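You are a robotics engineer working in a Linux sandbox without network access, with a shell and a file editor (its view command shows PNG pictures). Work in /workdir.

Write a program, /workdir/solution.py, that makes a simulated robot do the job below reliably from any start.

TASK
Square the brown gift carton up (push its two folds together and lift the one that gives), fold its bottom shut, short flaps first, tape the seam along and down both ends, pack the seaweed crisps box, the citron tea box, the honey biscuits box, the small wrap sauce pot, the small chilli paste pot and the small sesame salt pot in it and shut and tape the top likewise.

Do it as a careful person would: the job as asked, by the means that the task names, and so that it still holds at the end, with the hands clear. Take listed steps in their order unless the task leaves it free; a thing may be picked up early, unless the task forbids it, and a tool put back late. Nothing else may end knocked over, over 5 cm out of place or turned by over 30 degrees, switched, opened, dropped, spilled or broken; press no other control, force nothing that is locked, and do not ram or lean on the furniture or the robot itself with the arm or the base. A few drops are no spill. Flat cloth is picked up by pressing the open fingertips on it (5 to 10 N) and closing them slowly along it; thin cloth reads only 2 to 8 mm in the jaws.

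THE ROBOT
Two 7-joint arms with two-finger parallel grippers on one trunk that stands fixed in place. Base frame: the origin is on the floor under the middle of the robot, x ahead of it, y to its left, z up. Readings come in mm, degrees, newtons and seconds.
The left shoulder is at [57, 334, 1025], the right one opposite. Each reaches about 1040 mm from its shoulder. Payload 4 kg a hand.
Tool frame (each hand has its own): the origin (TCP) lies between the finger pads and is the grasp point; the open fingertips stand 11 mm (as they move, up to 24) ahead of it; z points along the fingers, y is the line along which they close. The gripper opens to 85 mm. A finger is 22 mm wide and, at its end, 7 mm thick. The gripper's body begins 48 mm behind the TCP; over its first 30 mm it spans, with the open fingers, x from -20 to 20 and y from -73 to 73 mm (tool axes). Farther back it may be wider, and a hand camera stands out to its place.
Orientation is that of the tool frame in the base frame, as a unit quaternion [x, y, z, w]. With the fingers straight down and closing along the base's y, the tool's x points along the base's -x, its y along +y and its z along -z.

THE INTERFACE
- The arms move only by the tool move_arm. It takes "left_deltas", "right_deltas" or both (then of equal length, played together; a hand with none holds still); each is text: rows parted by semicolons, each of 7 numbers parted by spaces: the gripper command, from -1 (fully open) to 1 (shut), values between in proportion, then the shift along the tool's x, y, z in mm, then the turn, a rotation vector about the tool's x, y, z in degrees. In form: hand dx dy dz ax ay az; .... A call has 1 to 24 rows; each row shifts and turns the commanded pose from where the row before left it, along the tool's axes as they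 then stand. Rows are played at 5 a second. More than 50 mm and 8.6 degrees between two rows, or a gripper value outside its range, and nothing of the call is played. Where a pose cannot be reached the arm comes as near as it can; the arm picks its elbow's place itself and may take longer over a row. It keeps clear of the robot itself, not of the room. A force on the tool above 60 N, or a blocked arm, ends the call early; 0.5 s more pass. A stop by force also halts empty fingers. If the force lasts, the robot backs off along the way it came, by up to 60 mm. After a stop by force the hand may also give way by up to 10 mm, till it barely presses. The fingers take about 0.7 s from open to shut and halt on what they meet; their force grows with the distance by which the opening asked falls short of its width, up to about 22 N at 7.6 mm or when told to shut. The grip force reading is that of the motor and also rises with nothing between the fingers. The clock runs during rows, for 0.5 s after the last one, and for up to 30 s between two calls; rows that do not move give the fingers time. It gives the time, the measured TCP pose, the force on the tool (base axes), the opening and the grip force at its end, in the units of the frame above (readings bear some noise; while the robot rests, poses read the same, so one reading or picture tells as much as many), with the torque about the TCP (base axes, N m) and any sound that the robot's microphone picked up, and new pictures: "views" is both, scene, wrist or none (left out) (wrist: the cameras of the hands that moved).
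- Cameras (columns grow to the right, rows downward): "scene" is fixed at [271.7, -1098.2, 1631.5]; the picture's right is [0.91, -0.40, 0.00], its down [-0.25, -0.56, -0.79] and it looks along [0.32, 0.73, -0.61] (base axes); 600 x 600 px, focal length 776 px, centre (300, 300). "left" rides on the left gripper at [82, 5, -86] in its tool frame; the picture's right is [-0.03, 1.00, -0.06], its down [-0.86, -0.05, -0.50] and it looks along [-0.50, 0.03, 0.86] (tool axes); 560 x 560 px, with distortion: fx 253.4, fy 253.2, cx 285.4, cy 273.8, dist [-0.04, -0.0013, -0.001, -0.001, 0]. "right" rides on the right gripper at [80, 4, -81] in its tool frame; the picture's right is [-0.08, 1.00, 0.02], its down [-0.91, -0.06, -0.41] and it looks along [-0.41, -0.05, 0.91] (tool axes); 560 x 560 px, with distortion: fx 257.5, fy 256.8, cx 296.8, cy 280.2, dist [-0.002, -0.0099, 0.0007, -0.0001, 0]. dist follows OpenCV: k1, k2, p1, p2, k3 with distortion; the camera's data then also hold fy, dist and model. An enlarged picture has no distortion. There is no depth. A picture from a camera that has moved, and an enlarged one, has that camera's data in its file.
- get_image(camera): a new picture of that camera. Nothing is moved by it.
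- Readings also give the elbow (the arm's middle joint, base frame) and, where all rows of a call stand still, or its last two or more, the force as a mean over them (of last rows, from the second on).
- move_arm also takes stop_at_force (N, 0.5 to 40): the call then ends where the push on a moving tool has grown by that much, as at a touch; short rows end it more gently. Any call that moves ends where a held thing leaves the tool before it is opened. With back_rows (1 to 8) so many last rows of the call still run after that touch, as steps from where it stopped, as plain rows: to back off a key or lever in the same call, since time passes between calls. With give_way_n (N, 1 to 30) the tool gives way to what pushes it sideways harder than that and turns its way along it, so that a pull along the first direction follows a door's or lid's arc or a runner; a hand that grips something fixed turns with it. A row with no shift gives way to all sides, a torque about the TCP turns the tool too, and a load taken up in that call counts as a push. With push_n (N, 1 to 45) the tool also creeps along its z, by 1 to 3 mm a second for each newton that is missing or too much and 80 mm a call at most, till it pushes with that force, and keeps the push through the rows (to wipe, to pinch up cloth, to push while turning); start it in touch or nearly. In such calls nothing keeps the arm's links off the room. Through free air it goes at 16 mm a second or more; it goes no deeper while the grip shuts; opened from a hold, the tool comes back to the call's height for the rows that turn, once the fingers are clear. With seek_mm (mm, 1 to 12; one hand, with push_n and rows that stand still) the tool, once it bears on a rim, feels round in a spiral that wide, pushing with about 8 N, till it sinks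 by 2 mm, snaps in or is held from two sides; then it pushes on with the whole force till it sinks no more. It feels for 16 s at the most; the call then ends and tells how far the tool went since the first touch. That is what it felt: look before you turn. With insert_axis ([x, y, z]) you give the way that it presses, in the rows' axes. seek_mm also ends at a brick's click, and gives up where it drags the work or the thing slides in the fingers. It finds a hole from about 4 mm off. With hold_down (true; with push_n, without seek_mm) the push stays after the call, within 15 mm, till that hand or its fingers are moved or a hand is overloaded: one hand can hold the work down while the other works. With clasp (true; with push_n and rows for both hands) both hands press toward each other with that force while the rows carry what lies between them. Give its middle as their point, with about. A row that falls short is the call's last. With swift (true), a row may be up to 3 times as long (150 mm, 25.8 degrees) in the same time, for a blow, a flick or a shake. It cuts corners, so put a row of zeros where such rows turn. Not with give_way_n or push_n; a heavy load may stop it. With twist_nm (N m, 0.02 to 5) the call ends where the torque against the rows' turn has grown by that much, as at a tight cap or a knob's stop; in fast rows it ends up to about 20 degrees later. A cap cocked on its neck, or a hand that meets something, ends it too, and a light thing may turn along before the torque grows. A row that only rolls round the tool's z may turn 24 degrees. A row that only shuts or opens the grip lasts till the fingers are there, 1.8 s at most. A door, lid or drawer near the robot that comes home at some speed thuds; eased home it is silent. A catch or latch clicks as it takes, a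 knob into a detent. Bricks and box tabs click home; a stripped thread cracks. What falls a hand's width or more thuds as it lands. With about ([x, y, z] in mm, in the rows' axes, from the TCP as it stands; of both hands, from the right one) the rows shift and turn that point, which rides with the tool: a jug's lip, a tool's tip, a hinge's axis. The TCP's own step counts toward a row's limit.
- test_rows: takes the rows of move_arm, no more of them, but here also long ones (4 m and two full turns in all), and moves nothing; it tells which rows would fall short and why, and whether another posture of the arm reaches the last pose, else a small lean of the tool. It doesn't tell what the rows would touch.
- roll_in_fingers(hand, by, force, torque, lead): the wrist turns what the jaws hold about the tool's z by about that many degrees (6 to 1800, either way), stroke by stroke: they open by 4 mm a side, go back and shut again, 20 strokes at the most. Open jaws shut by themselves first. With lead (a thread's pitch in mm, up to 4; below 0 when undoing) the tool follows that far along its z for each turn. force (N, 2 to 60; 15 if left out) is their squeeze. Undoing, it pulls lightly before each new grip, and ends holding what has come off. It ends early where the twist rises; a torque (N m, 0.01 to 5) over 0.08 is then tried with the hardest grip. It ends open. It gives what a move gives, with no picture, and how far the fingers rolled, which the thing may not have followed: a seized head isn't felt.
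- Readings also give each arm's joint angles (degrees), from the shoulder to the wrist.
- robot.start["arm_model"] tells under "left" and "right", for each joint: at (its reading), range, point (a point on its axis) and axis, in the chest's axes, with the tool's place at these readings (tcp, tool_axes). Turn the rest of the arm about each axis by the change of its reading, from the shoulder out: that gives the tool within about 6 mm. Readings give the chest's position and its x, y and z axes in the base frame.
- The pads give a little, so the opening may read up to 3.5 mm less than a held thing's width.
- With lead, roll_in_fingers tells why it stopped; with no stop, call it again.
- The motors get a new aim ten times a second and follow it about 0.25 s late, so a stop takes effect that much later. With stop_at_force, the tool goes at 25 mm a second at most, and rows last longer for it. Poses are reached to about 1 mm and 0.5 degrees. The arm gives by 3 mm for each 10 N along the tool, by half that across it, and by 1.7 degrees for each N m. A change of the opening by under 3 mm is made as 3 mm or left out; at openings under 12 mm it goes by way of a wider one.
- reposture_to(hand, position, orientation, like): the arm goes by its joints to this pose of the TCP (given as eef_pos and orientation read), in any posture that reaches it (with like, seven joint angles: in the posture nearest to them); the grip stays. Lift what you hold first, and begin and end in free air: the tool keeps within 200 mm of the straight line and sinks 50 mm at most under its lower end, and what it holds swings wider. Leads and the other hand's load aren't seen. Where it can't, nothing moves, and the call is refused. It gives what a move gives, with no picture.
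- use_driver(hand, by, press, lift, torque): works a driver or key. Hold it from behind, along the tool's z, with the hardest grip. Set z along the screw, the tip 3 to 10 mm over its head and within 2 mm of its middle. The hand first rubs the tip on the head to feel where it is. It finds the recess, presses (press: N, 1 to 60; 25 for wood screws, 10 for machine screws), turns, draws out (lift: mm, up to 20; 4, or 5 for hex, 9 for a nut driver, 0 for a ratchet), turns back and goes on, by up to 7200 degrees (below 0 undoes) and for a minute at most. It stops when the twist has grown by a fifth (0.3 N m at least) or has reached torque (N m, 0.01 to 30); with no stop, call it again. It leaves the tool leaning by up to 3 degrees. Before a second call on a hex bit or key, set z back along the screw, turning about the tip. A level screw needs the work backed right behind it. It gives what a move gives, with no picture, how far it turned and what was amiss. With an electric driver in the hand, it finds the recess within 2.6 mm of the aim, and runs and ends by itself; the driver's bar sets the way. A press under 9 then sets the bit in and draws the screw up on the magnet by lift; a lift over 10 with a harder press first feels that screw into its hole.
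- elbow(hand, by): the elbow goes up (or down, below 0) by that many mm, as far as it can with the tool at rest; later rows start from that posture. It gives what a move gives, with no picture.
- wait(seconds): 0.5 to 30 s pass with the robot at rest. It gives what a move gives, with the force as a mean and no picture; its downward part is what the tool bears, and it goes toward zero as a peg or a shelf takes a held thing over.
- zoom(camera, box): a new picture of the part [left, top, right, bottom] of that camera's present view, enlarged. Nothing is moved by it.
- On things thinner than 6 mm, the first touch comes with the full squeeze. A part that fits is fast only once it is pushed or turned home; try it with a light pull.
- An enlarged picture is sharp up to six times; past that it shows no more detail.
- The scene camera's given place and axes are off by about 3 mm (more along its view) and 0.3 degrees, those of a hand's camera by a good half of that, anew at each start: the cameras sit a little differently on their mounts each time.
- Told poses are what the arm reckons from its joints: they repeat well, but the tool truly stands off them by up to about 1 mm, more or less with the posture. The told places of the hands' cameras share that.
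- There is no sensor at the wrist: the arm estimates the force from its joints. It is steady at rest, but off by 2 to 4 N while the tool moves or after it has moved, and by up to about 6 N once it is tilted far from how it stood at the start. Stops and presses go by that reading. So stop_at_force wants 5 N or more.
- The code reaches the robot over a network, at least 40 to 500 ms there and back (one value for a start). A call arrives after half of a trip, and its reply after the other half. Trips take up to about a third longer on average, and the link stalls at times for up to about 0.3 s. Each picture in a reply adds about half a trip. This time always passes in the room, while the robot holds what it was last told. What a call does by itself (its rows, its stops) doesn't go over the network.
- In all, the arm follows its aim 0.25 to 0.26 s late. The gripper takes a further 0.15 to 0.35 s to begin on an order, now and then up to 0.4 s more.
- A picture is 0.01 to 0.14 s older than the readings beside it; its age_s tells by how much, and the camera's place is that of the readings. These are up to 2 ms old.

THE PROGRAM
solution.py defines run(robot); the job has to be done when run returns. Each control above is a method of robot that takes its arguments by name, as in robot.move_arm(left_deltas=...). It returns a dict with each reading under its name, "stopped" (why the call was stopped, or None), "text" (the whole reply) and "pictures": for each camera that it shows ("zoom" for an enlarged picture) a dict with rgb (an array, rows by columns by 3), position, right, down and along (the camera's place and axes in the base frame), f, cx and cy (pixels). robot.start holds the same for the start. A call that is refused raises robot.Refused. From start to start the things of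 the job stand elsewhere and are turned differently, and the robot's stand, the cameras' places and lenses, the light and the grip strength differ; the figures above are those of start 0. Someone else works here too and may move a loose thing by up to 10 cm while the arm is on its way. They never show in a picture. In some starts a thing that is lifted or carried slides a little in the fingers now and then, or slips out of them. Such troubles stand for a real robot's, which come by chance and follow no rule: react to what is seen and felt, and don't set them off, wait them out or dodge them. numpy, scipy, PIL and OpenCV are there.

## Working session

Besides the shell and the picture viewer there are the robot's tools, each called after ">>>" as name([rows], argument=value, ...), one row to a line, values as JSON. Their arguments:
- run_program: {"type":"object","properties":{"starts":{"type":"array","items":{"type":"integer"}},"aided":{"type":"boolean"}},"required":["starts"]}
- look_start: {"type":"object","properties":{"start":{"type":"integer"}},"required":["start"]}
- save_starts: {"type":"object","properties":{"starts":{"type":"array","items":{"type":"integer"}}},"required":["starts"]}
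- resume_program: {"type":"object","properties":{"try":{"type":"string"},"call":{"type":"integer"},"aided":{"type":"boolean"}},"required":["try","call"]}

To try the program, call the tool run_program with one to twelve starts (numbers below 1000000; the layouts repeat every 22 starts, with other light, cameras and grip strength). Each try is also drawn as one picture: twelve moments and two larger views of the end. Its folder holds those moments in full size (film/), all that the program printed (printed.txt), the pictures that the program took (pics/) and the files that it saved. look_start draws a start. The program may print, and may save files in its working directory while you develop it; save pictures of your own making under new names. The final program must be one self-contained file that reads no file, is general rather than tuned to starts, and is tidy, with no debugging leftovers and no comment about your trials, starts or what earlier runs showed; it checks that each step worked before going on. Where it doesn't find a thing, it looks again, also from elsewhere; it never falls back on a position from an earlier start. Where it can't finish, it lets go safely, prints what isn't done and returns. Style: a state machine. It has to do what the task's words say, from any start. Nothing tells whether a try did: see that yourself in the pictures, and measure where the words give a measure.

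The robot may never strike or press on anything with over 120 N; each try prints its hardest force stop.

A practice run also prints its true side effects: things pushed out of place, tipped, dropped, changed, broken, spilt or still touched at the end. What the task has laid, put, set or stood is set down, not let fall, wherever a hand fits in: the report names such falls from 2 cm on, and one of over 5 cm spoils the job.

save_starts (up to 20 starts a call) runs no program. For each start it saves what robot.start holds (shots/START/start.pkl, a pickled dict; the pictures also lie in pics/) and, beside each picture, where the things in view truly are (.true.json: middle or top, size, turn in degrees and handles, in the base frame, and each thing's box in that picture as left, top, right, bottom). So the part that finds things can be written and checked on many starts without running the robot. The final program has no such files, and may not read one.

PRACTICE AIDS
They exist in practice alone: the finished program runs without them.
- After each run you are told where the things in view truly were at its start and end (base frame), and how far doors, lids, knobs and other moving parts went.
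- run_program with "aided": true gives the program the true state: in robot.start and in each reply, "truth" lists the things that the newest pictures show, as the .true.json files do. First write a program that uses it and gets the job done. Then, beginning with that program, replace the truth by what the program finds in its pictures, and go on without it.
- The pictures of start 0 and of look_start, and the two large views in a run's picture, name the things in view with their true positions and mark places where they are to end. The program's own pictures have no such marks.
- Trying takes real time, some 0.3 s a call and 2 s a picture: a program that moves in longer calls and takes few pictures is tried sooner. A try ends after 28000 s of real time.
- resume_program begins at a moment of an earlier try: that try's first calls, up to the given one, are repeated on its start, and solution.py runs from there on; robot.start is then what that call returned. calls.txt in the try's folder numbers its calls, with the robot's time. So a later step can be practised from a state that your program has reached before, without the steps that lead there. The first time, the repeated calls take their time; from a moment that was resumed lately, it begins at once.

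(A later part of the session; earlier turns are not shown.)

>>> run_program(starts=[202,213,214,215,216,217,218,219,220,221,222,223])

```text
start 202: the program ran to its end; ended at 1507 s after 597 calls; force stops 0; side effects: none; picture: runs/123_start202/film.png
truly, at the start (base frame, mm): brown gift carton middle [707.0, -177.0, 739.0], turned -115.0 degrees; seaweed crisps box middle [648.0, 124.0, 759.0], turned 72.0 degrees; brown gift carton inside top [671.0, -160.0, 821.0], turned -115.0 degrees; citron tea box middle [826.0, 124.0, 759.0], turned 170.0 degrees; honey biscuits box middle [735.0, 111.0, 759.0], turned 77.0 degrees; small wrap sauce pot middle [718.0, 37.0, 759.0], turned -138.0 degrees; small chilli paste pot middle [793.0, 10.0, 759.0], turned 89.0 degrees; small sesame salt pot middle [651.0, 42.0, 759.0], turned 96.0 degrees; brown gift carton back bottom flap middle [561.0, -285.0, 749.0], turned to 0.0 degrees (shut 90.0, open 0.0); brown gift carton front bottom flap middle [628.0, -140.0, 739.0], turned to 0.0 degrees (shut 90.0, open 0.0); brown gift carton back wall middle [639.0, -322.0, 749.0], turned to 178.0 degrees (shut 90.0, open 0.0); brown gift carton left bottom flap middle [643.0, -119.0, 746.0], turned to 0.0 degrees (shut 90.0, open 0.0); brown gift carton left wall middle [717.0, -154.0, 746.0], turned to 2.0 degrees (shut 90.0, open 0.0); brown gift carton back top flap middle [717.0, -358.0, 749.0], turned to 0.0 degrees (shut 90.0, open 0.0); brown gift carton front top flap middle [785.0, -214.0, 739.0], turned to 0.0 degrees (shut 90.0, open 0.0); brown gift carton left top flap middle [792.0, -189.0, 746.0], turned to 0.0 degrees (shut 90.0, open 0.0)
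truly, at the end (base frame, mm): brown gift carton middle [748.0, -221.0, 785.0], turned -92.0 degrees; seaweed crisps box middle [666.0, -221.0, 795.0], turned -3.0 degrees; honey biscuits box middle [625.0, -161.0, 784.0], turned 177.0 degrees; small wrap sauce pot middle [670.0, -159.0, 762.0], turned -101.0 degrees; small chilli paste pot middle [666.0, -221.0, 759.0], turned 48.0 degrees; small sesame salt pot middle [666.0, -280.0, 762.0], turned -51.0 degrees; brown gift carton right top flap middle [663.0, -287.0, 826.0], turned to 90.0 degrees (shut 90.0, open 0.0); brown gift carton right wall middle [663.0, -328.0, 785.0], turned to 88.0 degrees (shut 90.0, open 0.0); brown gift carton back top flap middle [625.0, -222.0, 830.0], turned to 90.2 degrees (shut 90.0, open 0.0); red tape gun middle [723.0, -516.0, 766.0], turned 2.0 degrees
truly, parts that move: brown gift carton back bottom flap turns from 90 (shut) to 0 (open) degrees: 0 at the start, 0 to 90.3 on the way, 90 at the end; brown gift carton front bottom flap turns from 90 (shut) to 0 (open) degrees: 0 at the start, -0.3 to 90.2 on the way, 90 at the end; brown gift carton back wall turns from 90 (shut) to 0 (open) degrees: 178 at the start, 45 to 178 on the way, 92 at the end; brown gift carton left bottom flap turns from 90 (shut) to 0 (open) degrees: 0 at the start, 0 to 91.6 on the way, 89.7 at the end; brown gift carton left wall turns from 90 (shut) to 0 (open) degrees: 2 at the start, 2 to 91.4 on the way, 88 at the end; brown gift carton back top flap turns from 90 (shut) to 0 (open) degrees: 0 at the start, -0.3 to 90.3 on the way, 90.2 at the end; brown gift carton front top flap turns from 90 (shut) to 0 (open) degrees: 0 at the start, -0.4 to 90.3 on the way, 90.3 at the end; brown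 gift carton left top flap turns from 90 (shut) to 0 (open) degrees: 0 at the start, 0 to 92.5 on the way, 90 at the end
Trouble in pack: the carton is not where it was
The carton is packed, shut and taped.

start 213: the program ran to its end; ended at 96 s after 52 calls; force stops 0; side effects: none; picture: runs/123_start213/film.png
truly, at the start (base frame, mm): brown gift carton middle [662.0, -56.0, 737.0], turned -101.0 degrees; seaweed crisps box middle [763.0, 211.0, 757.0], turned -83.0 degrees; brown gift carton inside top [623.0, -48.0, 819.0], turned -101.0 degrees; citron tea box middle [608.0, 213.0, 757.0], turned 91.0 degrees; honey biscuits box middle [682.0, 228.0, 757.0], turned 9.0 degrees; small wrap sauce pot middle [592.0, 116.0, 757.0], turned -13.0 degrees; small chilli paste pot middle [779.0, 122.0, 757.0], turned 145.0 degrees; small sesame salt pot middle [676.0, 145.0, 757.0], turned 70.0 degrees; brown gift carton front bottom flap middle [577.0, -39.0, 737.0], turned to 0.0 degrees (shut 90.0, open 0.0); brown gift carton left bottom flap middle [586.0, -15.0, 744.0], turned to 0.0 degrees (shut 90.0, open 0.0); brown gift carton back bottom flap middle [546.0, -196.0, 746.0], turned to 0.0 degrees (shut 90.0, open 0.0); brown gift carton right bottom flap middle [544.0, -221.0, 740.0], turned to -0.0 degrees (shut 90.0, open 0.0); brown gift carton left wall middle [667.0, -32.0, 744.0], turned to 2.0 degrees (shut 90.0, open 0.0); brown gift carton back wall middle [630.0, -213.0, 746.0], turned to 178.0 degrees (shut 90.0, open 0.0); brown gift carton right wall middle [625.0, -238.0, 740.0], turned to 2.0 degrees (shut 90.0, open 0.0); brown gift carton left top flap middle [747.0, -48.0, 744.0], turned to 0.0 degrees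 (shut 90.0, open 0.0)
truly, at the end (base frame, mm): brown gift carton middle [666.0, -99.0, 737.0], turned -111.0 degrees; seaweed crisps box middle [763.0, 211.0, 757.0], turned -83.0 degrees; brown gift carton inside top [629.0, -85.0, 819.0], turned -111.0 degrees; citron tea box middle [608.0, 213.0, 757.0], turned 91.0 degrees; honey biscuits box middle [682.0, 228.0, 757.0], turned 9.0 degrees; small wrap sauce pot middle [592.0, 116.0, 757.0], turned -13.0 degrees; small chilli paste pot middle [779.0, 122.0, 757.0], turned 145.0 degrees; small sesame salt pot middle [676.0, 145.0, 757.0], turned 70.0 degrees; brown gift carton left bottom flap middle [598.0, -46.0, 744.0], turned to 0.0 degrees (shut 90.0, open 0.0); brown gift carton right bottom flap middle [523.0, -243.0, 740.0], turned to -0.0 degrees (shut 90.0, open 0.0); brown gift carton front bottom flap middle [585.0, -68.0, 737.0], turned to 0.0 degrees (shut 90.0, open 0.0); brown gift carton back bottom flap middle [529.0, -218.0, 746.0], turned to 0.0 degrees (shut 90.0, open 0.0); brown gift carton right wall middle [600.0, -272.0, 740.0], turned to 2.0 degrees (shut 90.0, open 0.0); brown gift carton back wall middle [609.0, -248.0, 746.0], turned to 178.0 degrees (shut 90.0, open 0.0); brown gift carton left wall middle [675.0, -75.0, 744.0], turned to 2.0 degrees (shut 90.0, open 0.0); brown gift carton back top flap middle [690.0, -279.0, 746.0], turned to 0.0 degrees (shut 90.0, open 0.0)
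truly, parts that move: brown gift carton front bottom flap turns from 90 (shut) to 0 (open) degrees: 0 at the start, 0 to 0 on the way, 0 at the end; brown gift carton left bottom flap turns from 90 (shut) to 0 (open) degrees: 0 at the start, 0 to 0 on the way, 0 at the end; brown gift carton back bottom flap turns from 90 (shut) to 0 (open) degrees: 0 at the start, 0 to 0 on the way, 0 at the end; brown gift carton right bottom flap turns from 90 (shut) to 0 (open) degrees: -0 at the start, -0 to -0 on the way, -0 at the end; brown gift carton left wall turns from 90 (shut) to 0 (open) degrees: 2 at the start, 2 to 2 on the way, 2 at the end; brown gift carton back wall turns from 90 (shut) to 0 (open) degrees: 178 at the start, 178 to 178 on the way, 178 at the end; brown gift carton right wall turns from 90 (shut) to 0 (open) degrees: 2 at the start, 2 to 2 on the way, 2 at the end; brown gift carton left top flap turns from 90 (shut) to 0 (open) degrees: 0 at the start, 0 to 0 on the way, 0 at the end
Trouble in open_up: the right hand has no room or reach for its work
Trouble in open_up: the right hand has no room or reach for its work
Trouble in open_up: the right hand has no room or reach for its work
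Trouble in open_up: the right hand has no room or reach for its work
Trouble in open_up: the right hand has no room or reach for its work
Not done: squaring the carton up; shutting and taping its bottom; packing 6 of the six goods; shutting and taping its top.

start 214: the program ran to its end; ended at 1274 s after 531 calls; force stops 0; side effects: none; picture: runs/123_start214/film.png
truly, at the start (base frame, mm): brown gift carton middle [653.0, -242.0, 745.0], turned -118.0 degrees; seaweed crisps box middle [761.0, -25.0, 765.0], turned -118.0 degrees; brown gift carton inside top [618.0, -223.0, 826.0], turned -118.0 degrees; citron tea box middle [669.0, -2.0, 765.0], turned -154.0 degrees; honey biscuits box middle [592.0, -8.0, 765.0], turned -85.0 degrees; small wrap sauce pot middle [671.0, 75.0, 765.0], turned -144.0 degrees; small chilli paste pot middle [595.0, 72.0, 765.0], turned -139.0 degrees; small sesame salt pot middle [759.0, 58.0, 765.0], turned 12.0 degrees; brown gift carton back bottom flap middle [501.0, -342.0, 754.0], turned to 0.0 degrees (shut 90.0, open 0.0); brown gift carton back wall middle [578.0, -383.0, 754.0], turned to 178.0 degrees (shut 90.0, open 0.0); brown gift carton right bottom flap middle [493.0, -366.0, 747.0], turned to -0.0 degrees (shut 90.0, open 0.0); brown gift carton right wall middle [566.0, -405.0, 747.0], turned to 2.0 degrees (shut 90.0, open 0.0); brown gift carton front bottom flap middle [576.0, -201.0, 745.0], turned to 0.0 degrees (shut 90.0, open 0.0); brown gift carton back top flap middle [654.0, -423.0, 754.0], turned to 0.0 degrees (shut 90.0, open 0.0); brown gift carton left bottom flap middle [592.0, -181.0, 751.0], turned to 0.0 degrees (shut 90.0, open 0.0); brown gift carton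 right top flap middle [639.0, -444.0, 747.0], turned to -0.0 degrees (shut 90.0, open 0.0)
truly, at the end (base frame, mm): brown gift carton middle [718.0, -297.0, 790.0], turned -92.0 degrees; seaweed crisps box middle [637.0, -296.0, 800.0], turned 180.0 degrees; brown gift carton inside top [637.0, -295.0, 751.0], turned -92.0 degrees; citron tea box middle [637.0, -357.0, 804.0], turned -1.0 degrees; honey biscuits box middle [637.0, -239.0, 804.0], turned -1.0 degrees; small wrap sauce pot middle [636.0, -360.0, 768.0], turned 53.0 degrees; small chilli paste pot middle [638.0, -237.0, 768.0], turned 155.0 degrees; small sesame salt pot middle [640.0, -298.0, 764.0], turned -110.0 degrees; brown gift carton right top flap middle [633.0, -364.0, 832.0], turned to 90.0 degrees (shut 90.0, open 0.0); brown gift carton back top flap middle [595.0, -299.0, 836.0], turned to 90.3 degrees (shut 90.0, open 0.0); brown gift carton right wall middle [633.0, -405.0, 790.0], turned to 88.0 degrees (shut 90.0, open 0.0); brown gift carton back wall middle [555.0, -298.0, 790.0], turned to 92.0 degrees (shut 90.0, open 0.0); red tape gun middle [680.0, -588.0, 772.0], turned 25.0 degrees; brown gift carton front top flap middle [678.0, -296.0, 836.0], turned to 90.3 degrees (shut 90.0, open 0.0); brown gift carton right bottom flap middle [633.0, -364.0, 748.0], turned to 89.7 degrees (shut 90.0, open 0.0); brown gift carton left top flap middle [640.0, -232.0, 832.0], turned to 90.0 degrees (shut 90.0, open 0.0)
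truly, parts that move: brown gift carton back bottom flap turns from 90 (shut) to 0 (open) degrees: 0 at the start, 0 to 90.3 on the way, 90 at the end; brown gift carton back wall turns from 90 (shut) to 0 (open) degrees: 178 at the start, 45 to 178 on the way, 92 at the end; brown gift carton right bottom flap turns from 90 (shut) to 0 (open) degrees: -0 at the start, -0 to 92 on the way, 89.7 at the end; brown gift carton right wall turns from 90 (shut) to 0 (open) degrees: 2 at the start, 2 to 135 on the way, 88 at the end; brown gift carton front bottom flap turns from 90 (shut) to 0 (open) degrees: 0 at the start, -0.3 to 90.3 on the way, 90 at the end; brown gift carton back top flap turns from 90 (shut) to 0 (open) degrees: 0 at the start, -0.2 to 90.3 on the way, 90.3 at the end; brown gift carton left bottom flap turns from 90 (shut) to 0 (open) degrees: 0 at the start, 0 to 92 on the way, 89.7 at the end; brown gift carton right top flap turns from 90 (shut) to 0 (open) degrees: -0 at the start, -0 to 92.1 on the way, 90 at the end
Trouble in take_gun: the tape gun is not where it was
Trouble in pack: the right hand has lost what it held
The carton is packed, shut and taped.

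start 215: the program ran to its end; ended at 1222 s after 514 calls; force stops 0; side effects: none; picture: runs/123_start215/film.png
truly, at the start (base frame, mm): brown gift carton middle [656.0, -323.0, 744.0], turned -98.0 degrees; seaweed crisps box middle [758.0, 35.0, 765.0], turned 90.0 degrees; brown gift carton inside top [617.0, -317.0, 826.0], turned -98.0 degrees; citron tea box middle [763.0, -40.0, 765.0], turned 7.0 degrees; honey biscuits box middle [771.0, -100.0, 765.0], turned 7.0 degrees; small wrap sauce pot middle [698.0, -133.0, 765.0], turned 27.0 degrees; small chilli paste pot middle [666.0, -54.0, 765.0], turned 65.0 degrees; small sesame salt pot middle [662.0, 26.0, 765.0], turned 43.0 degrees; brown gift carton front bottom flap middle [570.0, -310.0, 744.0], turned to 0.0 degrees (shut 90.0, open 0.0); brown gift carton left bottom flap middle [578.0, -286.0, 751.0], turned to 0.0 degrees (shut 90.0, open 0.0); brown gift carton back bottom flap middle [548.0, -469.0, 754.0], turned to 0.0 degrees (shut 90.0, open 0.0); brown gift carton left wall middle [659.0, -298.0, 751.0], turned to 2.0 degrees (shut 90.0, open 0.0); brown gift carton back wall middle [633.0, -481.0, 754.0], turned to 178.0 degrees (shut 90.0, open 0.0); goods tray middle [724.0, -39.0, 749.0], turned -171.0 degrees; brown gift carton left top flap middle [741.0, -309.0, 751.0], turned to 0.0 degrees (shut 90.0, open 0.0); brown gift carton front top flap middle [741.0, -335.0, 744.0], turned to 0.0 degrees (shut 90.0, open 0.0)
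truly, at the end (base frame, mm): brown gift carton middle [714.0, -377.0, 790.0], turned -91.0 degrees; seaweed crisps box middle [631.0, -437.0, 804.0], turned -1.0 degrees; brown gift carton inside top [632.0, -375.0, 750.0], turned -91.0 degrees; citron tea box middle [632.0, -317.0, 804.0], turned -1.0 degrees; honey biscuits box middle [632.0, -378.0, 800.0], turned -2.0 degrees; small chilli paste pot middle [633.0, -318.0, 768.0], turned 129.0 degrees; small sesame salt pot middle [632.0, -438.0, 768.0], turned -60.0 degrees; brown gift carton back top flap middle [591.0, -380.0, 836.0], turned to 90.2 degrees (shut 90.0, open 0.0); brown gift carton right top flap middle [630.0, -444.0, 832.0], turned to 90.0 degrees (shut 90.0, open 0.0); brown gift carton back wall middle [550.0, -380.0, 790.0], turned to 92.0 degrees (shut 90.0, open 0.0); brown gift carton right wall middle [631.0, -485.0, 790.0], turned to 88.0 degrees (shut 90.0, open 0.0); brown gift carton front top flap middle [673.0, -376.0, 835.0], turned to 90.3 degrees (shut 90.0, open 0.0); brown gift carton left top flap middle [634.0, -312.0, 832.0], turned to 90.0 degrees (shut 90.0, open 0.0); brown gift carton back bottom flap middle [591.0, -380.0, 744.0], turned to 90.0 degrees (shut 90.0, open 0.0); red tape gun middle [631.0, -689.0, 772.0], turned -5.0 degrees; brown gift carton left wall middle [633.0, -271.0, 790.0], turned to 88.0 degrees (shut 90.0, open 0.0)
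truly, parts that move: brown gift carton front bottom flap turns from 90 (shut) to 0 (open) degrees: 0 at the start, 0 to 90.2 on the way, 90 at the end; brown gift carton left bottom flap turns from 90 (shut) to 0 (open) degrees: 0 at the start, 0 to 91.4 on the way, 89.7 at the end; brown gift carton back bottom flap turns from 90 (shut) to 0 (open) degrees: 0 at the start, 0 to 90.3 on the way, 90 at the end; brown gift carton left wall turns from 90 (shut) to 0 (open) degrees: 2 at the start, 2 to 91 on the way, 88 at the end; brown gift carton back wall turns from 90 (shut) to 0 (open) degrees: 178 at the start, 45 to 178 on the way, 92 at the end; brown gift carton left top flap turns from 90 (shut) to 0 (open) degrees: 0 at the start, 0 to 92.4 on the way, 90 at the end; brown gift carton front top flap turns from 90 (shut) to 0 (open) degrees: 0 at the start, -0.2 to 90.3 on the way, 90.3 at the end; brown gift carton back top flap turns from 90 (shut) to 0 (open) degrees: 0 at the start, 0 to 90.3 on the way, 90.2 at the end
The carton is packed, shut and taped.

start 216: the program ran to its end; ended at 1373 s after 544 calls; force stops 0; side effects: none; picture: runs/123_start216/film.png
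truly, at the start (base frame, mm): brown gift carton middle [707.0, -60.0, 739.0], turned -106.0 degrees; seaweed crisps box middle [736.0, 261.0, 759.0], turned 1.0 degrees; brown gift carton inside top [669.0, -49.0, 821.0], turned -106.0 degrees; citron tea box middle [760.0, 342.0, 759.0], turned 149.0 degrees; honey biscuits box middle [704.0, 197.0, 759.0], turned 10.0 degrees; small wrap sauce pot middle [641.0, 278.0, 759.0], turned 87.0 degrees; small chilli paste pot middle [626.0, 195.0, 759.0], turned 41.0 degrees; small sesame salt pot middle [674.0, 353.0, 759.0], turned 82.0 degrees; brown gift carton back bottom flap middle [580.0, -190.0, 749.0], turned to 0.0 degrees (shut 90.0, open 0.0); brown gift carton right bottom flap middle [577.0, -215.0, 742.0], turned to -0.0 degrees (shut 90.0, open 0.0); brown gift carton front bottom flap middle [624.0, -36.0, 739.0], turned to 0.0 degrees (shut 90.0, open 0.0); brown gift carton left bottom flap middle [635.0, -13.0, 746.0], turned to 0.0 degrees (shut 90.0, open 0.0); brown gift carton back wall middle [663.0, -214.0, 749.0], turned to 178.0 degrees (shut 90.0, open 0.0); brown gift carton right wall middle [656.0, -238.0, 742.0], turned to 2.0 degrees (shut 90.0, open 0.0); brown gift carton left wall middle [714.0, -36.0, 746.0], turned to 2.0 degrees (shut 90.0, open 0.0); brown gift carton back top flap middle [746.0, -238.0, 749.0], turned to 0.0 degrees (shut 90.0, open 0.0)
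truly, at the end (base frame, mm): brown gift carton middle [731.0, -134.0, 785.0], turned -87.0 degrees; seaweed crisps box middle [646.0, -81.0, 799.0], turned -177.0 degrees; brown gift carton inside top [650.0, -139.0, 745.0], turned -87.0 degrees; citron tea box middle [654.0, -197.0, 799.0], turned 3.0 degrees; honey biscuits box middle [650.0, -141.0, 796.0], turned -175.0 degrees; small wrap sauce pot middle [647.0, -80.0, 763.0], turned -160.0 degrees; small chilli paste pot middle [651.0, -141.0, 760.0], turned -86.0 degrees; small sesame salt pot middle [655.0, -201.0, 763.0], turned -33.0 degrees
truly, parts that move: brown gift carton back bottom flap turns from 90 (shut) to 0 (open) degrees: 0 at the start, 0 to 90.3 on the way, 90 at the end; brown gift carton right bottom flap turns from 90 (shut) to 0 (open) degrees: -0 at the start, -0 to 91.7 on the way, 89.7 at the end; brown gift carton front bottom flap turns from 90 (shut) to 0 (open) degrees: 0 at the start, -0.2 to 90.3 on the way, 90 at the end; brown gift carton left bottom flap turns from 90 (shut) to 0 (open) degrees: 0 at the start, 0 to 92.1 on the way, 89.7 at the end; brown gift carton back wall turns from 90 (shut) to 0 (open) degrees: 178 at the start, 45 to 178 on the way, 92 at the end; brown gift carton right wall turns from 90 (shut) to 0 (open) degrees: 2 at the start, 2 to 135 on the way, 88 at the end; brown gift carton left wall turns from 90 (shut) to 0 (open) degrees: 2 at the start, 2 to 90.4 on the way, 88 at the end; brown gift carton back top flap turns from 90 (shut) to 0 (open) degrees: 0 at the start, -0.1 to 90.3 on the way, 90.3 at the end
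The carton is packed, shut and taped.

start 217: the program ran to its end; ended at 1168 s after 490 calls; force stops 0; side effects: none; picture: runs/123_start217/film.png
truly, at the start (base frame, mm): brown gift carton middle [670.0, -205.0, 732.0], turned -111.0 degrees; seaweed crisps box middle [623.0, 172.0, 752.0], turned 11.0 degrees; brown gift carton inside top [633.0, -190.0, 814.0], turned -111.0 degrees; citron tea box middle [643.0, 3.0, 752.0], turned -6.0 degrees; honey biscuits box middle [629.0, 98.0, 752.0], turned 166.0 degrees; small wrap sauce pot middle [702.0, 169.0, 752.0], turned -91.0 degrees; small chilli paste pot middle [706.0, 86.0, 752.0], turned -53.0 degrees; small sesame salt pot middle [735.0, 21.0, 752.0], turned 173.0 degrees; brown gift carton left bottom flap middle [602.0, -152.0, 739.0], turned to 0.0 degrees (shut 90.0, open 0.0); brown gift carton front bottom flap middle [590.0, -174.0, 732.0], turned to 0.0 degrees (shut 90.0, open 0.0); brown gift carton back bottom flap middle [532.0, -323.0, 742.0], turned to 0.0 degrees (shut 90.0, open 0.0); goods tray middle [664.0, 96.0, 736.0], turned 7.0 degrees; brown gift carton left wall middle [679.0, -181.0, 739.0], turned to 2.0 degrees (shut 90.0, open 0.0); brown gift carton back wall middle [613.0, -354.0, 742.0], turned to 178.0 degrees (shut 90.0, open 0.0); brown gift carton left top flap middle [756.0, -211.0, 739.0], turned to 0.0 degrees (shut 90.0, open 0.0); brown gift carton front top flap middle [751.0, -236.0, 732.0], turned to 0.0 degrees (shut 90.0, open 0.0)
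truly, at the end (base frame, mm): brown gift carton middle [725.0, -259.0, 778.0], turned -91.0 degrees; seaweed crisps box middle [644.0, -317.0, 792.0], turned 180.0 degrees; brown gift carton inside top [643.0, -257.0, 738.0], turned -91.0 degrees; citron tea box middle [644.0, -260.0, 788.0], turned -180.0 degrees; honey biscuits box middle [643.0, -197.0, 792.0], turned -180.0 degrees; small wrap sauce pot middle [644.0, -318.0, 756.0], turned 140.0 degrees; small chilli paste pot middle [643.0, -198.0, 756.0], turned -3.0 degrees; small sesame salt pot middle [644.0, -260.0, 752.0], turned 8.0 degrees; brown gift carton right top flap middle [640.0, -326.0, 820.0], turned to 90.0 degrees (shut 90.0, open 0.0); brown gift carton right wall middle [640.0, -366.0, 778.0], turned to 88.0 degrees (shut 90.0, open 0.0); brown gift carton back top flap middle [602.0, -261.0, 823.0], turned to 90.1 degrees (shut 90.0, open 0.0); brown gift carton back wall middle [561.0, -260.0, 778.0], turned to 92.0 degrees (shut 90.0, open 0.0); brown gift carton front top flap middle [684.0, -258.0, 823.0], turned to 90.3 degrees (shut 90.0, open 0.0)
truly, parts that move: brown gift carton left bottom flap turns from 90 (shut) to 0 (open) degrees: 0 at the start, 0 to 92.3 on the way, 89.7 at the end; brown gift carton front bottom flap turns from 90 (shut) to 0 (open) degrees: 0 at the start, -0.2 to 90.3 on the way, 90 at the end; brown gift carton back bottom flap turns from 90 (shut) to 0 (open) degrees: 0 at the start, 0 to 90.3 on the way, 90 at the end; brown gift carton left wall turns from 90 (shut) to 0 (open) degrees: 2 at the start, 2 to 90.9 on the way, 88 at the end; brown gift carton back wall turns from 90 (shut) to 0 (open) degrees: 178 at the start, 45 to 178 on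 the way, 92 at the end; brown gift carton left top flap turns from 90 (shut) to 0 (open) degrees: 0 at the start, 0 to 92.2 on the way, 90 at the end; brown gift carton front top flap turns from 90 (shut) to 0 (open) degrees: 0 at the start, -0.7 to 90.3 on the way, 90.3 at the end; brown gift carton back top flap turns from 90 (shut) to 0 (open) degrees: 0 at the start, 0 to 90.3 on the way, 90.1 at the end
The carton is packed, shut and taped.

start 218: the program ran to its end; ended at 1546 s after 617 calls; force stops 0; side effects: none; picture: runs/123_start218/film.png
truly, at the start (base frame, mm): brown gift carton middle [672.0, -316.0, 734.0], turned -124.0 degrees; seaweed crisps box middle [799.0, -65.0, 754.0], turned 126.0 degrees; brown gift carton inside top [640.0, -294.0, 815.0], turned -124.0 degrees; citron tea box middle [711.0, -60.0, 754.0], turned 84.0 degrees; honey biscuits box middle [629.0, -47.0, 754.0], turned -102.0 degrees; small wrap sauce pot middle [740.0, 17.0, 754.0], turned 63.0 degrees; small chilli paste pot middle [812.0, 16.0, 754.0], turned -68.0 degrees; small sesame salt pot middle [647.0, 37.0, 754.0], turned 103.0 degrees; brown gift carton front bottom flap middle [601.0, -267.0, 734.0], turned to 0.0 degrees (shut 90.0, open 0.0); brown gift carton left bottom flap middle [618.0, -249.0, 740.0], turned to 0.0 degrees (shut 90.0, open 0.0); brown gift carton back bottom flap middle [512.0, -400.0, 743.0], turned to 0.0 degrees (shut 90.0, open 0.0); brown gift carton left wall middle [686.0, -295.0, 740.0], turned to 2.0 degrees (shut 90.0, open 0.0); brown gift carton back wall middle [583.0, -448.0, 743.0], turned to 178.0 degrees (shut 90.0, open 0.0); goods tray middle [722.0, -31.0, 738.0], turned 84.0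 degrees; brown gift carton left top flap middle [755.0, -341.0, 740.0], turned to 0.0 degrees (shut 90.0, open 0.0); brown gift carton front top flap middle [744.0, -364.0, 734.0], turned to 0.0 degrees (shut 90.0, open 0.0)
truly, at the end (base frame, mm): brown gift carton middle [709.0, -325.0, 779.0], turned -92.0 degrees; seaweed crisps box middle [627.0, -325.0, 789.0], turned 179.0 degrees; brown gift carton inside top [627.0, -322.0, 740.0], turned -92.0 degrees; citron tea box middle [629.0, -266.0, 793.0], turned 177.0 degrees; honey biscuits box middle [627.0, -385.0, 793.0], turned 177.0 degrees; small wrap sauce pot middle [629.0, -265.0, 757.0], turned 93.0 degrees; small chilli paste pot middle [629.0, -325.0, 753.0], turned -105.0 degrees; small sesame salt pot middle [626.0, -385.0, 757.0], turned -105.0 degrees; brown gift carton right top flap middle [623.0, -391.0, 821.0], turned to 90.0 degrees (shut 90.0, open 0.0); brown gift carton back top flap middle [586.0, -326.0, 825.0], turned to 90.3 degrees (shut 90.0, open 0.0); brown gift carton right wall middle [623.0, -431.0, 779.0], turned to 88.0 degrees (shut 90.0, open 0.0); brown gift carton back wall middle [545.0, -324.0, 779.0], turned to 92.0 degrees (shut 90.0, open 0.0); brown gift carton front top flap middle [668.0, -323.0, 825.0], turned to 90.3 degrees (shut 90.0, open 0.0); brown gift carton left top flap middle [630.0, -258.0, 821.0], turned to 90.0 degrees (shut 90.0, open 0.0); brown gift carton back bottom flap middle [586.0, -326.0, 734.0], turned to 90.0 degrees (shut 90.0, open 0.0)
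truly, parts that move: brown gift carton front bottom flap turns from 90 (shut) to 0 (open) degrees: 0 at the start, -0.1 to 90.3 on the way, 90 at the end; brown gift carton left bottom flap turns from 90 (shut) to 0 (open) degrees: 0 at the start, 0 to 91.1 on the way, 89.7 at the end; brown gift carton back bottom flap turns from 90 (shut) to 0 (open) degrees: 0 at the start, 0 to 90.3 on the way, 90 at the end; brown gift carton left wall turns from 90 (shut) to 0 (open) degrees: 2 at the start, 2 to 91.4 on the way, 88 at the end; brown gift carton back wall turns from 90 (shut) to 0 (open) degrees: 178 at the start, 45 to 178 on the way, 92 at the end; brown gift carton left top flap turns from 90 (shut) to 0 (open) degrees: 0 at the start, 0 to 92.2 on the way, 90 at the end; brown gift carton front top flap turns from 90 (shut) to 0 (open) degrees: 0 at the start, -0.1 to 90.3 on the way, 90.3 at the end; brown gift carton back top flap turns from 90 (shut) to 0 (open) degrees: 0 at the start, -0.6 to 90.3 on the way, 90.3 at the end
Trouble in square_up: the carton is not where it was
Trouble in stow_gun: the right hand has lost what it held
The carton is packed, shut and taped.

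start 219: the program ran to its end; ended at 1182 s after 517 calls; force stops 0; side effects: none; picture: runs/123_start219/film.png
truly, at the start (base frame, mm): brown gift carton middle [655.0, -278.0, 751.0], turned -70.0 degrees; seaweed crisps box middle [630.0, 51.0, 771.0], turned -85.0 degrees; brown gift carton inside top [618.0, -291.0, 833.0], turned -70.0 degrees; citron tea box middle [786.0, -12.0, 771.0], turned 61.0 degrees; honey biscuits box middle [711.0, 24.0, 771.0], turned 7.0 degrees; small wrap sauce pot middle [612.0, -28.0, 771.0], turned -38.0 degrees; small chilli paste pot middle [740.0, -89.0, 771.0], turned -52.0 degrees; small sesame salt pot middle [676.0, -49.0, 771.0], turned 14.0 degrees; brown gift carton left bottom flap middle [569.0, -283.0, 758.0], turned to 0.0 degrees (shut 90.0, open 0.0); brown gift carton front bottom flap middle [574.0, -308.0, 751.0], turned to 0.0 degrees (shut 90.0, open 0.0); brown gift carton left wall middle [646.0, -254.0, 758.0], turned to 2.0 degrees (shut 90.0, open 0.0); brown gift carton back bottom flap middle [629.0, -458.0, 761.0], turned to 0.0 degrees (shut 90.0, open 0.0); brown gift carton left top flap middle [724.0, -226.0, 758.0], turned to 0.0 degrees (shut 90.0, open 0.0); brown gift carton back wall middle [710.0, -428.0, 761.0], turned to 178.0 degrees (shut 90.0, open 0.0); brown gift carton front top flap middle [736.0, -248.0, 751.0], turned to 0.0 degrees (shut 90.0, open 0.0); brown gift carton back top flap middle [791.0, -398.0, 761.0], turned to 0.0 degrees (shut 90.0, open 0.0)
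truly, at the end (base frame, mm): brown gift carton middle [718.0, -302.0, 797.0], turned -91.0 degrees; seaweed crisps box middle [639.0, -367.0, 811.0], turned 179.0 degrees; brown gift carton inside top [637.0, -301.0, 757.0], turned -91.0 degrees; citron tea box middle [639.0, -308.0, 807.0], turned 178.0 degrees; honey biscuits box middle [640.0, -248.0, 811.0], turned -1.0 degrees; small wrap sauce pot middle [637.0, -371.0, 775.0], turned 116.0 degrees; small chilli paste pot middle [641.0, -303.0, 771.0], turned 103.0 degrees; small sesame salt pot middle [640.0, -240.0, 775.0], turned 155.0 degrees; brown gift carton right top flap middle [634.0, -370.0, 839.0], turned to 90.0 degrees (shut 90.0, open 0.0); brown gift carton back top flap middle [595.0, -306.0, 842.0], turned to 90.3 degrees (shut 90.0, open 0.0); brown gift carton right wall middle [635.0, -410.0, 797.0], turned to 88.0 degrees (shut 90.0, open 0.0); brown gift carton back wall middle [555.0, -305.0, 797.0], turned to 92.0 degrees (shut 90.0, open 0.0); brown gift carton front top flap middle [678.0, -301.0, 842.0], turned to 90.3 degrees (shut 90.0, open 0.0); red tape gun middle [665.0, -665.0, 778.0], turned -21.0 degrees; brown gift carton left top flap middle [639.0, -237.0, 839.0], turned to 90.0 degrees (shut 90.0, open 0.0)
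truly, parts that move: brown gift carton left bottom flap turns from 90 (shut) to 0 (open) degrees: 0 at the start, 0 to 91.2 on the way, 89.7 at the end; brown gift carton front bottom flap turns from 90 (shut) to 0 (open) degrees: 0 at the start, -0.4 to 90.3 on the way, 90 at the end; brown gift carton left wall turns from 90 (shut) to 0 (open) degrees: 2 at the start, 2 to 91.2 on the way, 88 at the end; brown gift carton back bottom flap turns from 90 (shut) to 0 (open) degrees: 0 at the start, 0 to 90.3 on the way, 90 at the end; brown gift carton left top flap turns from 90 (shut) to 0 (open) degrees: 0 at the start, 0 to 91.4 on the way, 90 at the end; brown gift carton back wall turns from 90 (shut) to 0 (open) degrees: 178 at the start, 45 to 178 on the way, 92 at the end; brown gift carton front top flap turns from 90 (shut) to 0 (open) degrees: 0 at the start, -0.7 to 90.3 on the way, 90.3 at the end; brown gift carton back top flap turns from 90 (shut) to 0 (open) degrees: 0 at the start, -0.1 to 90.3 on the way, 90.3 at the end
The carton is packed, shut and taped.

start 220: the program ran to its end; ended at 1234 s after 522 calls; force stops 0; side effects: none; picture: runs/123_start220/film.png
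truly, at the start (base frame, mm): brown gift carton middle [706.0, -230.0, 738.0], turned -92.0 degrees; seaweed crisps box middle [714.0, 94.0, 758.0], turned -153.0 degrees; brown gift carton inside top [667.0, -229.0, 820.0], turned -92.0 degrees; citron tea box middle [692.0, 20.0, 758.0], turned 162.0 degrees; honey biscuits box middle [742.0, 186.0, 758.0], turned 159.0 degrees; small wrap sauce pot middle [634.0, 134.0, 758.0], turned 110.0 degrees; small chilli paste pot middle [665.0, 199.0, 758.0], turned 37.0 degrees; small sesame salt pot middle [613.0, 52.0, 758.0], turned 158.0 degrees; brown gift carton front bottom flap middle [620.0, -227.0, 738.0], turned to 0.0 degrees (shut 90.0, open 0.0); brown gift carton left bottom flap middle [625.0, -202.0, 745.0], turned to 0.0 degrees (shut 90.0, open 0.0); brown gift carton back bottom flap middle [614.0, -387.0, 748.0], turned to 0.0 degrees (shut 90.0, open 0.0); brown gift carton right bottom flap middle [617.0, -412.0, 741.0], turned to -0.0 degrees (shut 90.0, open 0.0); brown gift carton left wall middle [707.0, -205.0, 745.0], turned to 2.0 degrees (shut 90.0, open 0.0); brown gift carton back wall middle [701.0, -390.0, 748.0], turned to 178.0 degrees (shut 90.0, open 0.0); brown gift carton right wall middle [700.0, -415.0, 741.0], turned to 2.0 degrees (shut 90.0, open 0.0); goods tray middle [682.0, 112.0, 742.0], turned 169.0 degrees
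truly, at the end (base frame, mm): brown gift carton middle [741.0, -239.0, 784.0], turned -92.0 degrees; seaweed crisps box middle [659.0, -180.0, 797.0], turned -2.0 degrees; brown gift carton inside top [659.0, -237.0, 744.0], turned -92.0 degrees; citron tea box middle [657.0, -240.0, 795.0], turned 178.0 degrees; honey biscuits box middle [657.0, -295.0, 797.0], turned -2.0 degrees; small wrap sauce pot middle [660.0, -177.0, 761.0], turned -179.0 degrees; small chilli paste pot middle [656.0, -300.0, 761.0], turned -79.0 degrees; small sesame salt pot middle [659.0, -239.0, 759.0], turned 70.0 degrees; brown gift carton right top flap middle [656.0, -306.0, 825.0], turned to 90.0 degrees (shut 90.0, open 0.0); brown gift carton right wall middle [656.0, -346.0, 784.0], turned to 88.0 degrees (shut 90.0, open 0.0); brown gift carton back top flap middle [618.0, -241.0, 829.0], turned to 90.3 degrees (shut 90.0, open 0.0); brown gift carton back wall middle [577.0, -240.0, 784.0], turned to 92.0 degrees (shut 90.0, open 0.0)
truly, parts that move: brown gift carton front bottom flap turns from 90 (shut) to 0 (open) degrees: 0 at the start, -1.4 to 90.3 on the way, 90 at the end; brown gift carton left bottom flap turns from 90 (shut) to 0 (open) degrees: 0 at the start, 0 to 92.1 on the way, 89.7 at the end; brown gift carton back bottom flap turns from 90 (shut) to 0 (open) degrees: 0 at the start, 0 to 90.3 on the way, 90 at the end; brown gift carton right bottom flap turns from 90 (shut) to 0 (open) degrees: -0 at the start, -0 to 92 on the way, 89.7 at the end; brown gift carton left wall turns from 90 (shut) to 0 (open) degrees: 2 at the start, 2 to 91.4 on the way, 88 at the end; brown gift carton back wall turns from 90 (shut) to 0 (open) degrees: 178 at the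 start, 45 to 178 on the way, 92 at the end; brown gift carton right wall turns from 90 (shut) to 0 (open) degrees: 2 at the start, 2 to 135 on the way, 88 at the end; brown gift carton right top flap turns from 90 (shut) to 0 (open) degrees: -0 at the start, -0 to 92.8 on the way, 90 at the end
The carton is packed, shut and taped.

start 221: the program ran to its end; ended at 1172 s after 492 calls; force stops 0; side effects: none; picture: runs/123_start221/film.png
truly, at the start (base frame, mm): brown gift carton middle [568.0, -277.0, 736.0], turned -86.0 degrees; seaweed crisps box middle [611.0, -18.0, 756.0], turned 73.0 degrees; brown gift carton inside top [528.0, -280.0, 818.0], turned -86.0 degrees; citron tea box middle [684.0, -15.0, 756.0], turned -86.0 degrees; honey biscuits box middle [761.0, -20.0, 756.0], turned 72.0 degrees; small wrap sauce pot middle [761.0, -110.0, 756.0], turned 91.0 degrees; small chilli paste pot middle [693.0, -95.0, 756.0], turned -102.0 degrees; small sesame salt pot middle [612.0, -99.0, 756.0], turned 130.0 degrees; brown gift carton left bottom flap middle [484.0, -258.0, 743.0], turned to 0.0 degrees (shut 90.0, open 0.0); brown gift carton front bottom flap middle [482.0, -283.0, 736.0], turned to 0.0 degrees (shut 90.0, open 0.0); brown gift carton back bottom flap middle [492.0, -443.0, 745.0], turned to 0.0 degrees (shut 90.0, open 0.0); brown gift carton left wall middle [566.0, -252.0, 743.0], turned to 2.0 degrees (shut 90.0, open 0.0); brown gift carton right bottom flap middle [498.0, -467.0, 739.0], turned to -0.0 degrees (shut 90.0, open 0.0); brown gift carton back wall middle [578.0, -437.0, 745.0], turned to 178.0 degrees (shut 90.0, open 0.0); brown gift carton right wall middle [580.0, -462.0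, 739.0], turned to 2.0 degrees (shut 90.0, open 0.0); brown gift carton left top flap middle [649.0, -247.0, 743.0], turned to 0.0 degrees (shut 90.0, open 0.0)
truly, at the end (base frame, mm): brown gift carton middle [674.0, -344.0, 782.0], turned -91.0 degrees; seaweed crisps box middle [594.0, -286.0, 795.0], turned -1.0 degrees; brown gift carton inside top [593.0, -343.0, 742.0], turned -91.0 degrees; citron tea box middle [592.0, -404.0, 795.0], turned 179.0 degrees; honey biscuits box middle [593.0, -346.0, 792.0], turned -1.0 degrees; small chilli paste pot middle [593.0, -405.0, 759.0], turned 84.0 degrees; small sesame salt pot middle [592.0, -285.0, 759.0], turned 167.0 degrees; brown gift carton right top flap middle [590.0, -412.0, 823.0], turned to 90.0 degrees (shut 90.0, open 0.0); brown gift carton back top flap middle [551.0, -348.0, 827.0], turned to 90.3 degrees (shut 90.0, open 0.0); brown gift carton right wall middle [591.0, -452.0, 782.0], turned to 88.0 degrees (shut 90.0, open 0.0); brown gift carton back wall middle [511.0, -347.0, 782.0], turned to 92.0 degrees (shut 90.0, open 0.0); brown gift carton front top flap middle [634.0, -344.0, 827.0], turned to 90.3 degrees (shut 90.0, open 0.0); brown gift carton left top flap middle [595.0, -279.0, 823.0], turned to 90.0 degrees (shut 90.0, open 0.0); red tape gun middle [611.0, -635.0, 763.0], turned -36.0 degrees; brown gift carton back bottom flap middle [551.0, -348.0, 736.0], turned to 90.0 degrees (shut 90.0, open 0.0); brown gift carton front bottom flap middle [634.0, -344.0, 736.0], turned to 90.0 degrees (shut 90.0, open 0.0)
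truly, parts that move: brown gift carton left bottom flap turns from 90 (shut) to 0 (open) degrees: 0 at the start, 0 to 92 on the way, 89.7 at the end; brown gift carton front bottom flap turns from 90 (shut) to 0 (open) degrees: 0 at the start, -0.9 to 90.3 on the way, 90 at the end; brown gift carton back bottom flap turns from 90 (shut) to 0 (open) degrees: 0 at the start, 0 to 90.3 on the way, 90 at the end; brown gift carton left wall turns from 90 (shut) to 0 (open) degrees: 2 at the start, 2 to 91.6 on the way, 88 at the end; brown gift carton right bottom flap turns from 90 (shut) to 0 (open) degrees: -0 at the start, -0 to 91.6 on the way, 89.7 at the end; brown gift carton back wall turns from 90 (shut) to 0 (open) degrees: 178 at the start, 45 to 178 on the way, 92 at the end; brown gift carton right wall turns from 90 (shut) to 0 (open) degrees: 2 at the start, 2 to 135 on the way, 88 at the end; brown gift carton left top flap turns from 90 (shut) to 0 (open) degrees: 0 at the start, 0 to 92.5 on the way, 90 at the end
The carton is packed, shut and taped.

start 222: the program ran to its end; ended at 1150 s after 488 calls; force stops 0; side effects: none; picture: runs/123_start222/film.png
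truly, at the start (base frame, mm): brown gift carton middle [669.0, -205.0, 748.0], turned -92.0 degrees; seaweed crisps box middle [694.0, 50.0, 768.0], turned 136.0 degrees; brown gift carton inside top [629.0, -204.0, 830.0], turned -92.0 degrees; citron tea box middle [765.0, 76.0, 768.0], turned -46.0 degrees; honey biscuits box middle [617.0, 16.0, 768.0], turned 133.0 degrees; small wrap sauce pot middle [651.0, 114.0, 768.0], turned 30.0 degrees; small chilli paste pot middle [725.0, 161.0, 768.0], turned 15.0 degrees; small sesame salt pot middle [579.0, 106.0, 768.0], turned 179.0 degrees; brown gift carton left bottom flap middle [588.0, -177.0, 755.0], turned to 0.0 degrees (shut 90.0, open 0.0); brown gift carton front bottom flap middle [583.0, -202.0, 748.0], turned to 0.0 degrees (shut 90.0, open 0.0); brown gift carton left wall middle [670.0, -180.0, 755.0], turned to 2.0 degrees (shut 90.0, open 0.0); brown gift carton back bottom flap middle [576.0, -362.0, 757.0], turned to 0.0 degrees (shut 90.0, open 0.0); goods tray middle [680.0, 85.0, 752.0], turned 115.0 degrees; brown gift carton right bottom flap middle [579.0, -387.0, 751.0], turned to -0.0 degrees (shut 90.0, open 0.0); brown gift carton back wall middle [662.0, -365.0, 757.0], turned to 178.0 degrees (shut 90.0, open 0.0); brown gift carton left top flap middle [752.0, -184.0, 755.0], turned to 0.0 degrees (shut 90.0, open 0.0)
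truly, at the end (base frame, mm): brown gift carton middle [728.0, -266.0, 794.0], turned -92.0 degrees; seaweed crisps box middle [648.0, -208.0, 807.0], turned 177.0 degrees; brown gift carton inside top [647.0, -263.0, 754.0], turned -92.0 degrees; citron tea box middle [644.0, -325.0, 807.0], turned 177.0 degrees; honey biscuits box middle [646.0, -267.0, 804.0], turned -2.0 degrees; small wrap sauce pot middle [649.0, -203.0, 771.0], turned 132.0 degrees; small chilli paste pot middle [643.0, -329.0, 771.0], turned 13.0 degrees; small sesame salt pot middle [646.0, -265.0, 768.0], turned -85.0 degrees; brown gift carton right top flap middle [643.0, -332.0, 835.0], turned to 90.0 degrees (shut 90.0, open 0.0); brown gift carton right wall middle [643.0, -372.0, 794.0], turned to 88.0 degrees (shut 90.0, open 0.0); brown gift carton back top flap middle [605.0, -267.0, 839.0], turned to 90.3 degrees (shut 90.0, open 0.0); brown gift carton back wall middle [565.0, -265.0, 794.0], turned to 92.0 degrees (shut 90.0, open 0.0); brown gift carton front top flap middle [688.0, -264.0, 839.0], turned to 90.3 degrees (shut 90.0, open 0.0); red tape gun middle [723.0, -569.0, 775.0], turned 5.0 degrees
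truly, parts that move: brown gift carton left bottom flap turns from 90 (shut) to 0 (open) degrees: 0 at the start, 0 to 91.7 on the way, 89.7 at the end; brown gift carton front bottom flap turns from 90 (shut) to 0 (open) degrees: 0 at the start, -0.5 to 90.3 on the way, 90 at the end; brown gift carton left wall turns from 90 (shut) to 0 (open) degrees: 2 at the start, 2 to 91.4 on the way, 88 at the end; brown gift carton back bottom flap turns from 90 (shut) to 0 (open) degrees: 0 at the start, 0 to 90.3 on the way, 90 at the end; brown gift carton right bottom flap turns from 90 (shut) to 0 (open) degrees: -0 at the start, -0 to 91.5 on the way, 89.7 at the end; brown gift carton back wall turns from 90 (shut) to 0 (open) degrees: 178 at the start, 45 to 178 on the way, 92 at the end; brown gift carton left top flap turns from 90 (shut) to 0 (open) degrees: 0 at the start, 0 to 92.1 on the way, 90 at the end; brown gift carton right wall turns from 90 (shut) to 0 (open) degrees: 2 at the start, 2 to 135 on the way, 88 at the end
The carton is packed, shut and taped.

start 223: the program ran to its end; ended at 1154 s after 486 calls; force stops 0; side effects: none; picture: runs/123_start223/film.png
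truly, at the start (base frame, mm): brown gift carton middle [630.0, -364.0, 735.0], turned -102.0 degrees; seaweed crisps box middle [736.0, -89.0, 755.0], turned -132.0 degrees; brown gift carton inside top [591.0, -356.0, 817.0], turned -102.0 degrees; citron tea box middle [691.0, -151.0, 755.0], turned 145.0 degrees; honey biscuits box middle [761.0, -7.0, 755.0], turned -25.0 degrees; small wrap sauce pot middle [692.0, 34.0, 755.0], turned -154.0 degrees; small chilli paste pot middle [629.0, -97.0, 755.0], turned 115.0 degrees; small sesame salt pot middle [650.0, -27.0, 755.0], turned 130.0 degrees; brown gift carton left bottom flap middle [555.0, -323.0, 742.0], turned to 0.0 degrees (shut 90.0, open 0.0); brown gift carton front bottom flap middle [546.0, -346.0, 735.0], turned to 0.0 degrees (shut 90.0, open 0.0); brown gift carton back bottom flap middle [513.0, -503.0, 744.0], turned to 0.0 degrees (shut 90.0, open 0.0); brown gift carton left wall middle [635.0, -340.0, 742.0], turned to 2.0 degrees (shut 90.0, open 0.0); brown gift carton back wall middle [598.0, -521.0, 744.0], turned to 178.0 degrees (shut 90.0, open 0.0); goods tray middle [699.0, -55.0, 739.0], turned 148.0 degrees; brown gift carton left top flap middle [716.0, -356.0, 742.0], turned to 0.0 degrees (shut 90.0, open 0.0); brown gift carton front top flap middle [715.0, -382.0, 735.0], turned to 0.0 degrees (shut 90.0, open 0.0)
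truly, at the end (base frame, mm): brown gift carton middle [680.0, -378.0, 780.0], turned -91.0 degrees; seaweed crisps box middle [599.0, -320.0, 794.0], turned -1.0 degrees; citron tea box middle [599.0, -381.0, 791.0], turned 178.0 degrees; honey biscuits box middle [598.0, -439.0, 794.0], turned 179.0 degrees; small wrap sauce pot middle [599.0, -441.0, 758.0], turned 130.0 degrees; small chilli paste pot middle [602.0, -379.0, 755.0], turned 59.0 degrees; small sesame salt pot middle [602.0, -319.0, 758.0], turned -95.0 degrees; brown gift carton right top flap middle [596.0, -445.0, 822.0], turned to 90.0 degrees (shut 90.0, open 0.0); brown gift carton back top flap middle [557.0, -381.0, 826.0], turned to 90.2 degrees (shut 90.0, open 0.0); brown gift carton right wall middle [597.0, -486.0, 780.0], turned to 88.0 degrees (shut 90.0, open 0.0); brown gift carton back wall middle [517.0, -381.0, 780.0], turned to 92.0 degrees (shut 90.0, open 0.0); brown gift carton front top flap middle [640.0, -377.0, 826.0], turned to 90.3 degrees (shut 90.0, open 0.0); brown gift carton left top flap middle [601.0, -313.0, 822.0], turned to 90.0 degrees (shut 90.0, open 0.0); brown gift carton left wall middle [600.0, -272.0, 780.0], turned to 88.0 degrees (shut 90.0, open 0.0); brown gift carton front bottom flap middle [640.0, -377.0, 735.0], turned to 90.0 degrees (shut 90.0, open 0.0); red tape gun middle [606.0, -729.0, 762.0], turned -36.0 degrees
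truly, parts that move: brown gift carton left bottom flap turns from 90 (shut) to 0 (open) degrees: 0 at the start, 0 to 91.9 on the way, 89.7 at the end; brown gift carton front bottom flap turns from 90 (shut) to 0 (open) degrees: 0 at the start, 0 to 90.1 on the way, 90 at the end; brown gift carton back bottom flap turns from 90 (shut) to 0 (open) degrees: 0 at the start, 0 to 90.3 on the way, 90 at the end; brown gift carton left wall turns from 90 (shut) to 0 (open) degrees: 2 at the start, 2 to 90.9 on the way, 88 at the end; brown gift carton back wall turns from 90 (shut) to 0 (open) degrees: 178 at the start, 45 to 178 on the way, 92 at the end; brown gift carton left top flap turns from 90 (shut) to 0 (open) degrees: 0 at the start, 0 to 92 on the way, 90 at the end; brown gift carton front top flap turns from 90 (shut) to 0 (open) degrees: 0 at the start, -0.5 to 90.3 on the way, 90.3 at the end; brown gift carton back top flap turns from 90 (shut) to 0 (open) degrees: 0 at the start, 0 to 90.2 on the way, 90.2 at the end
The carton is packed, shut and taped.
```

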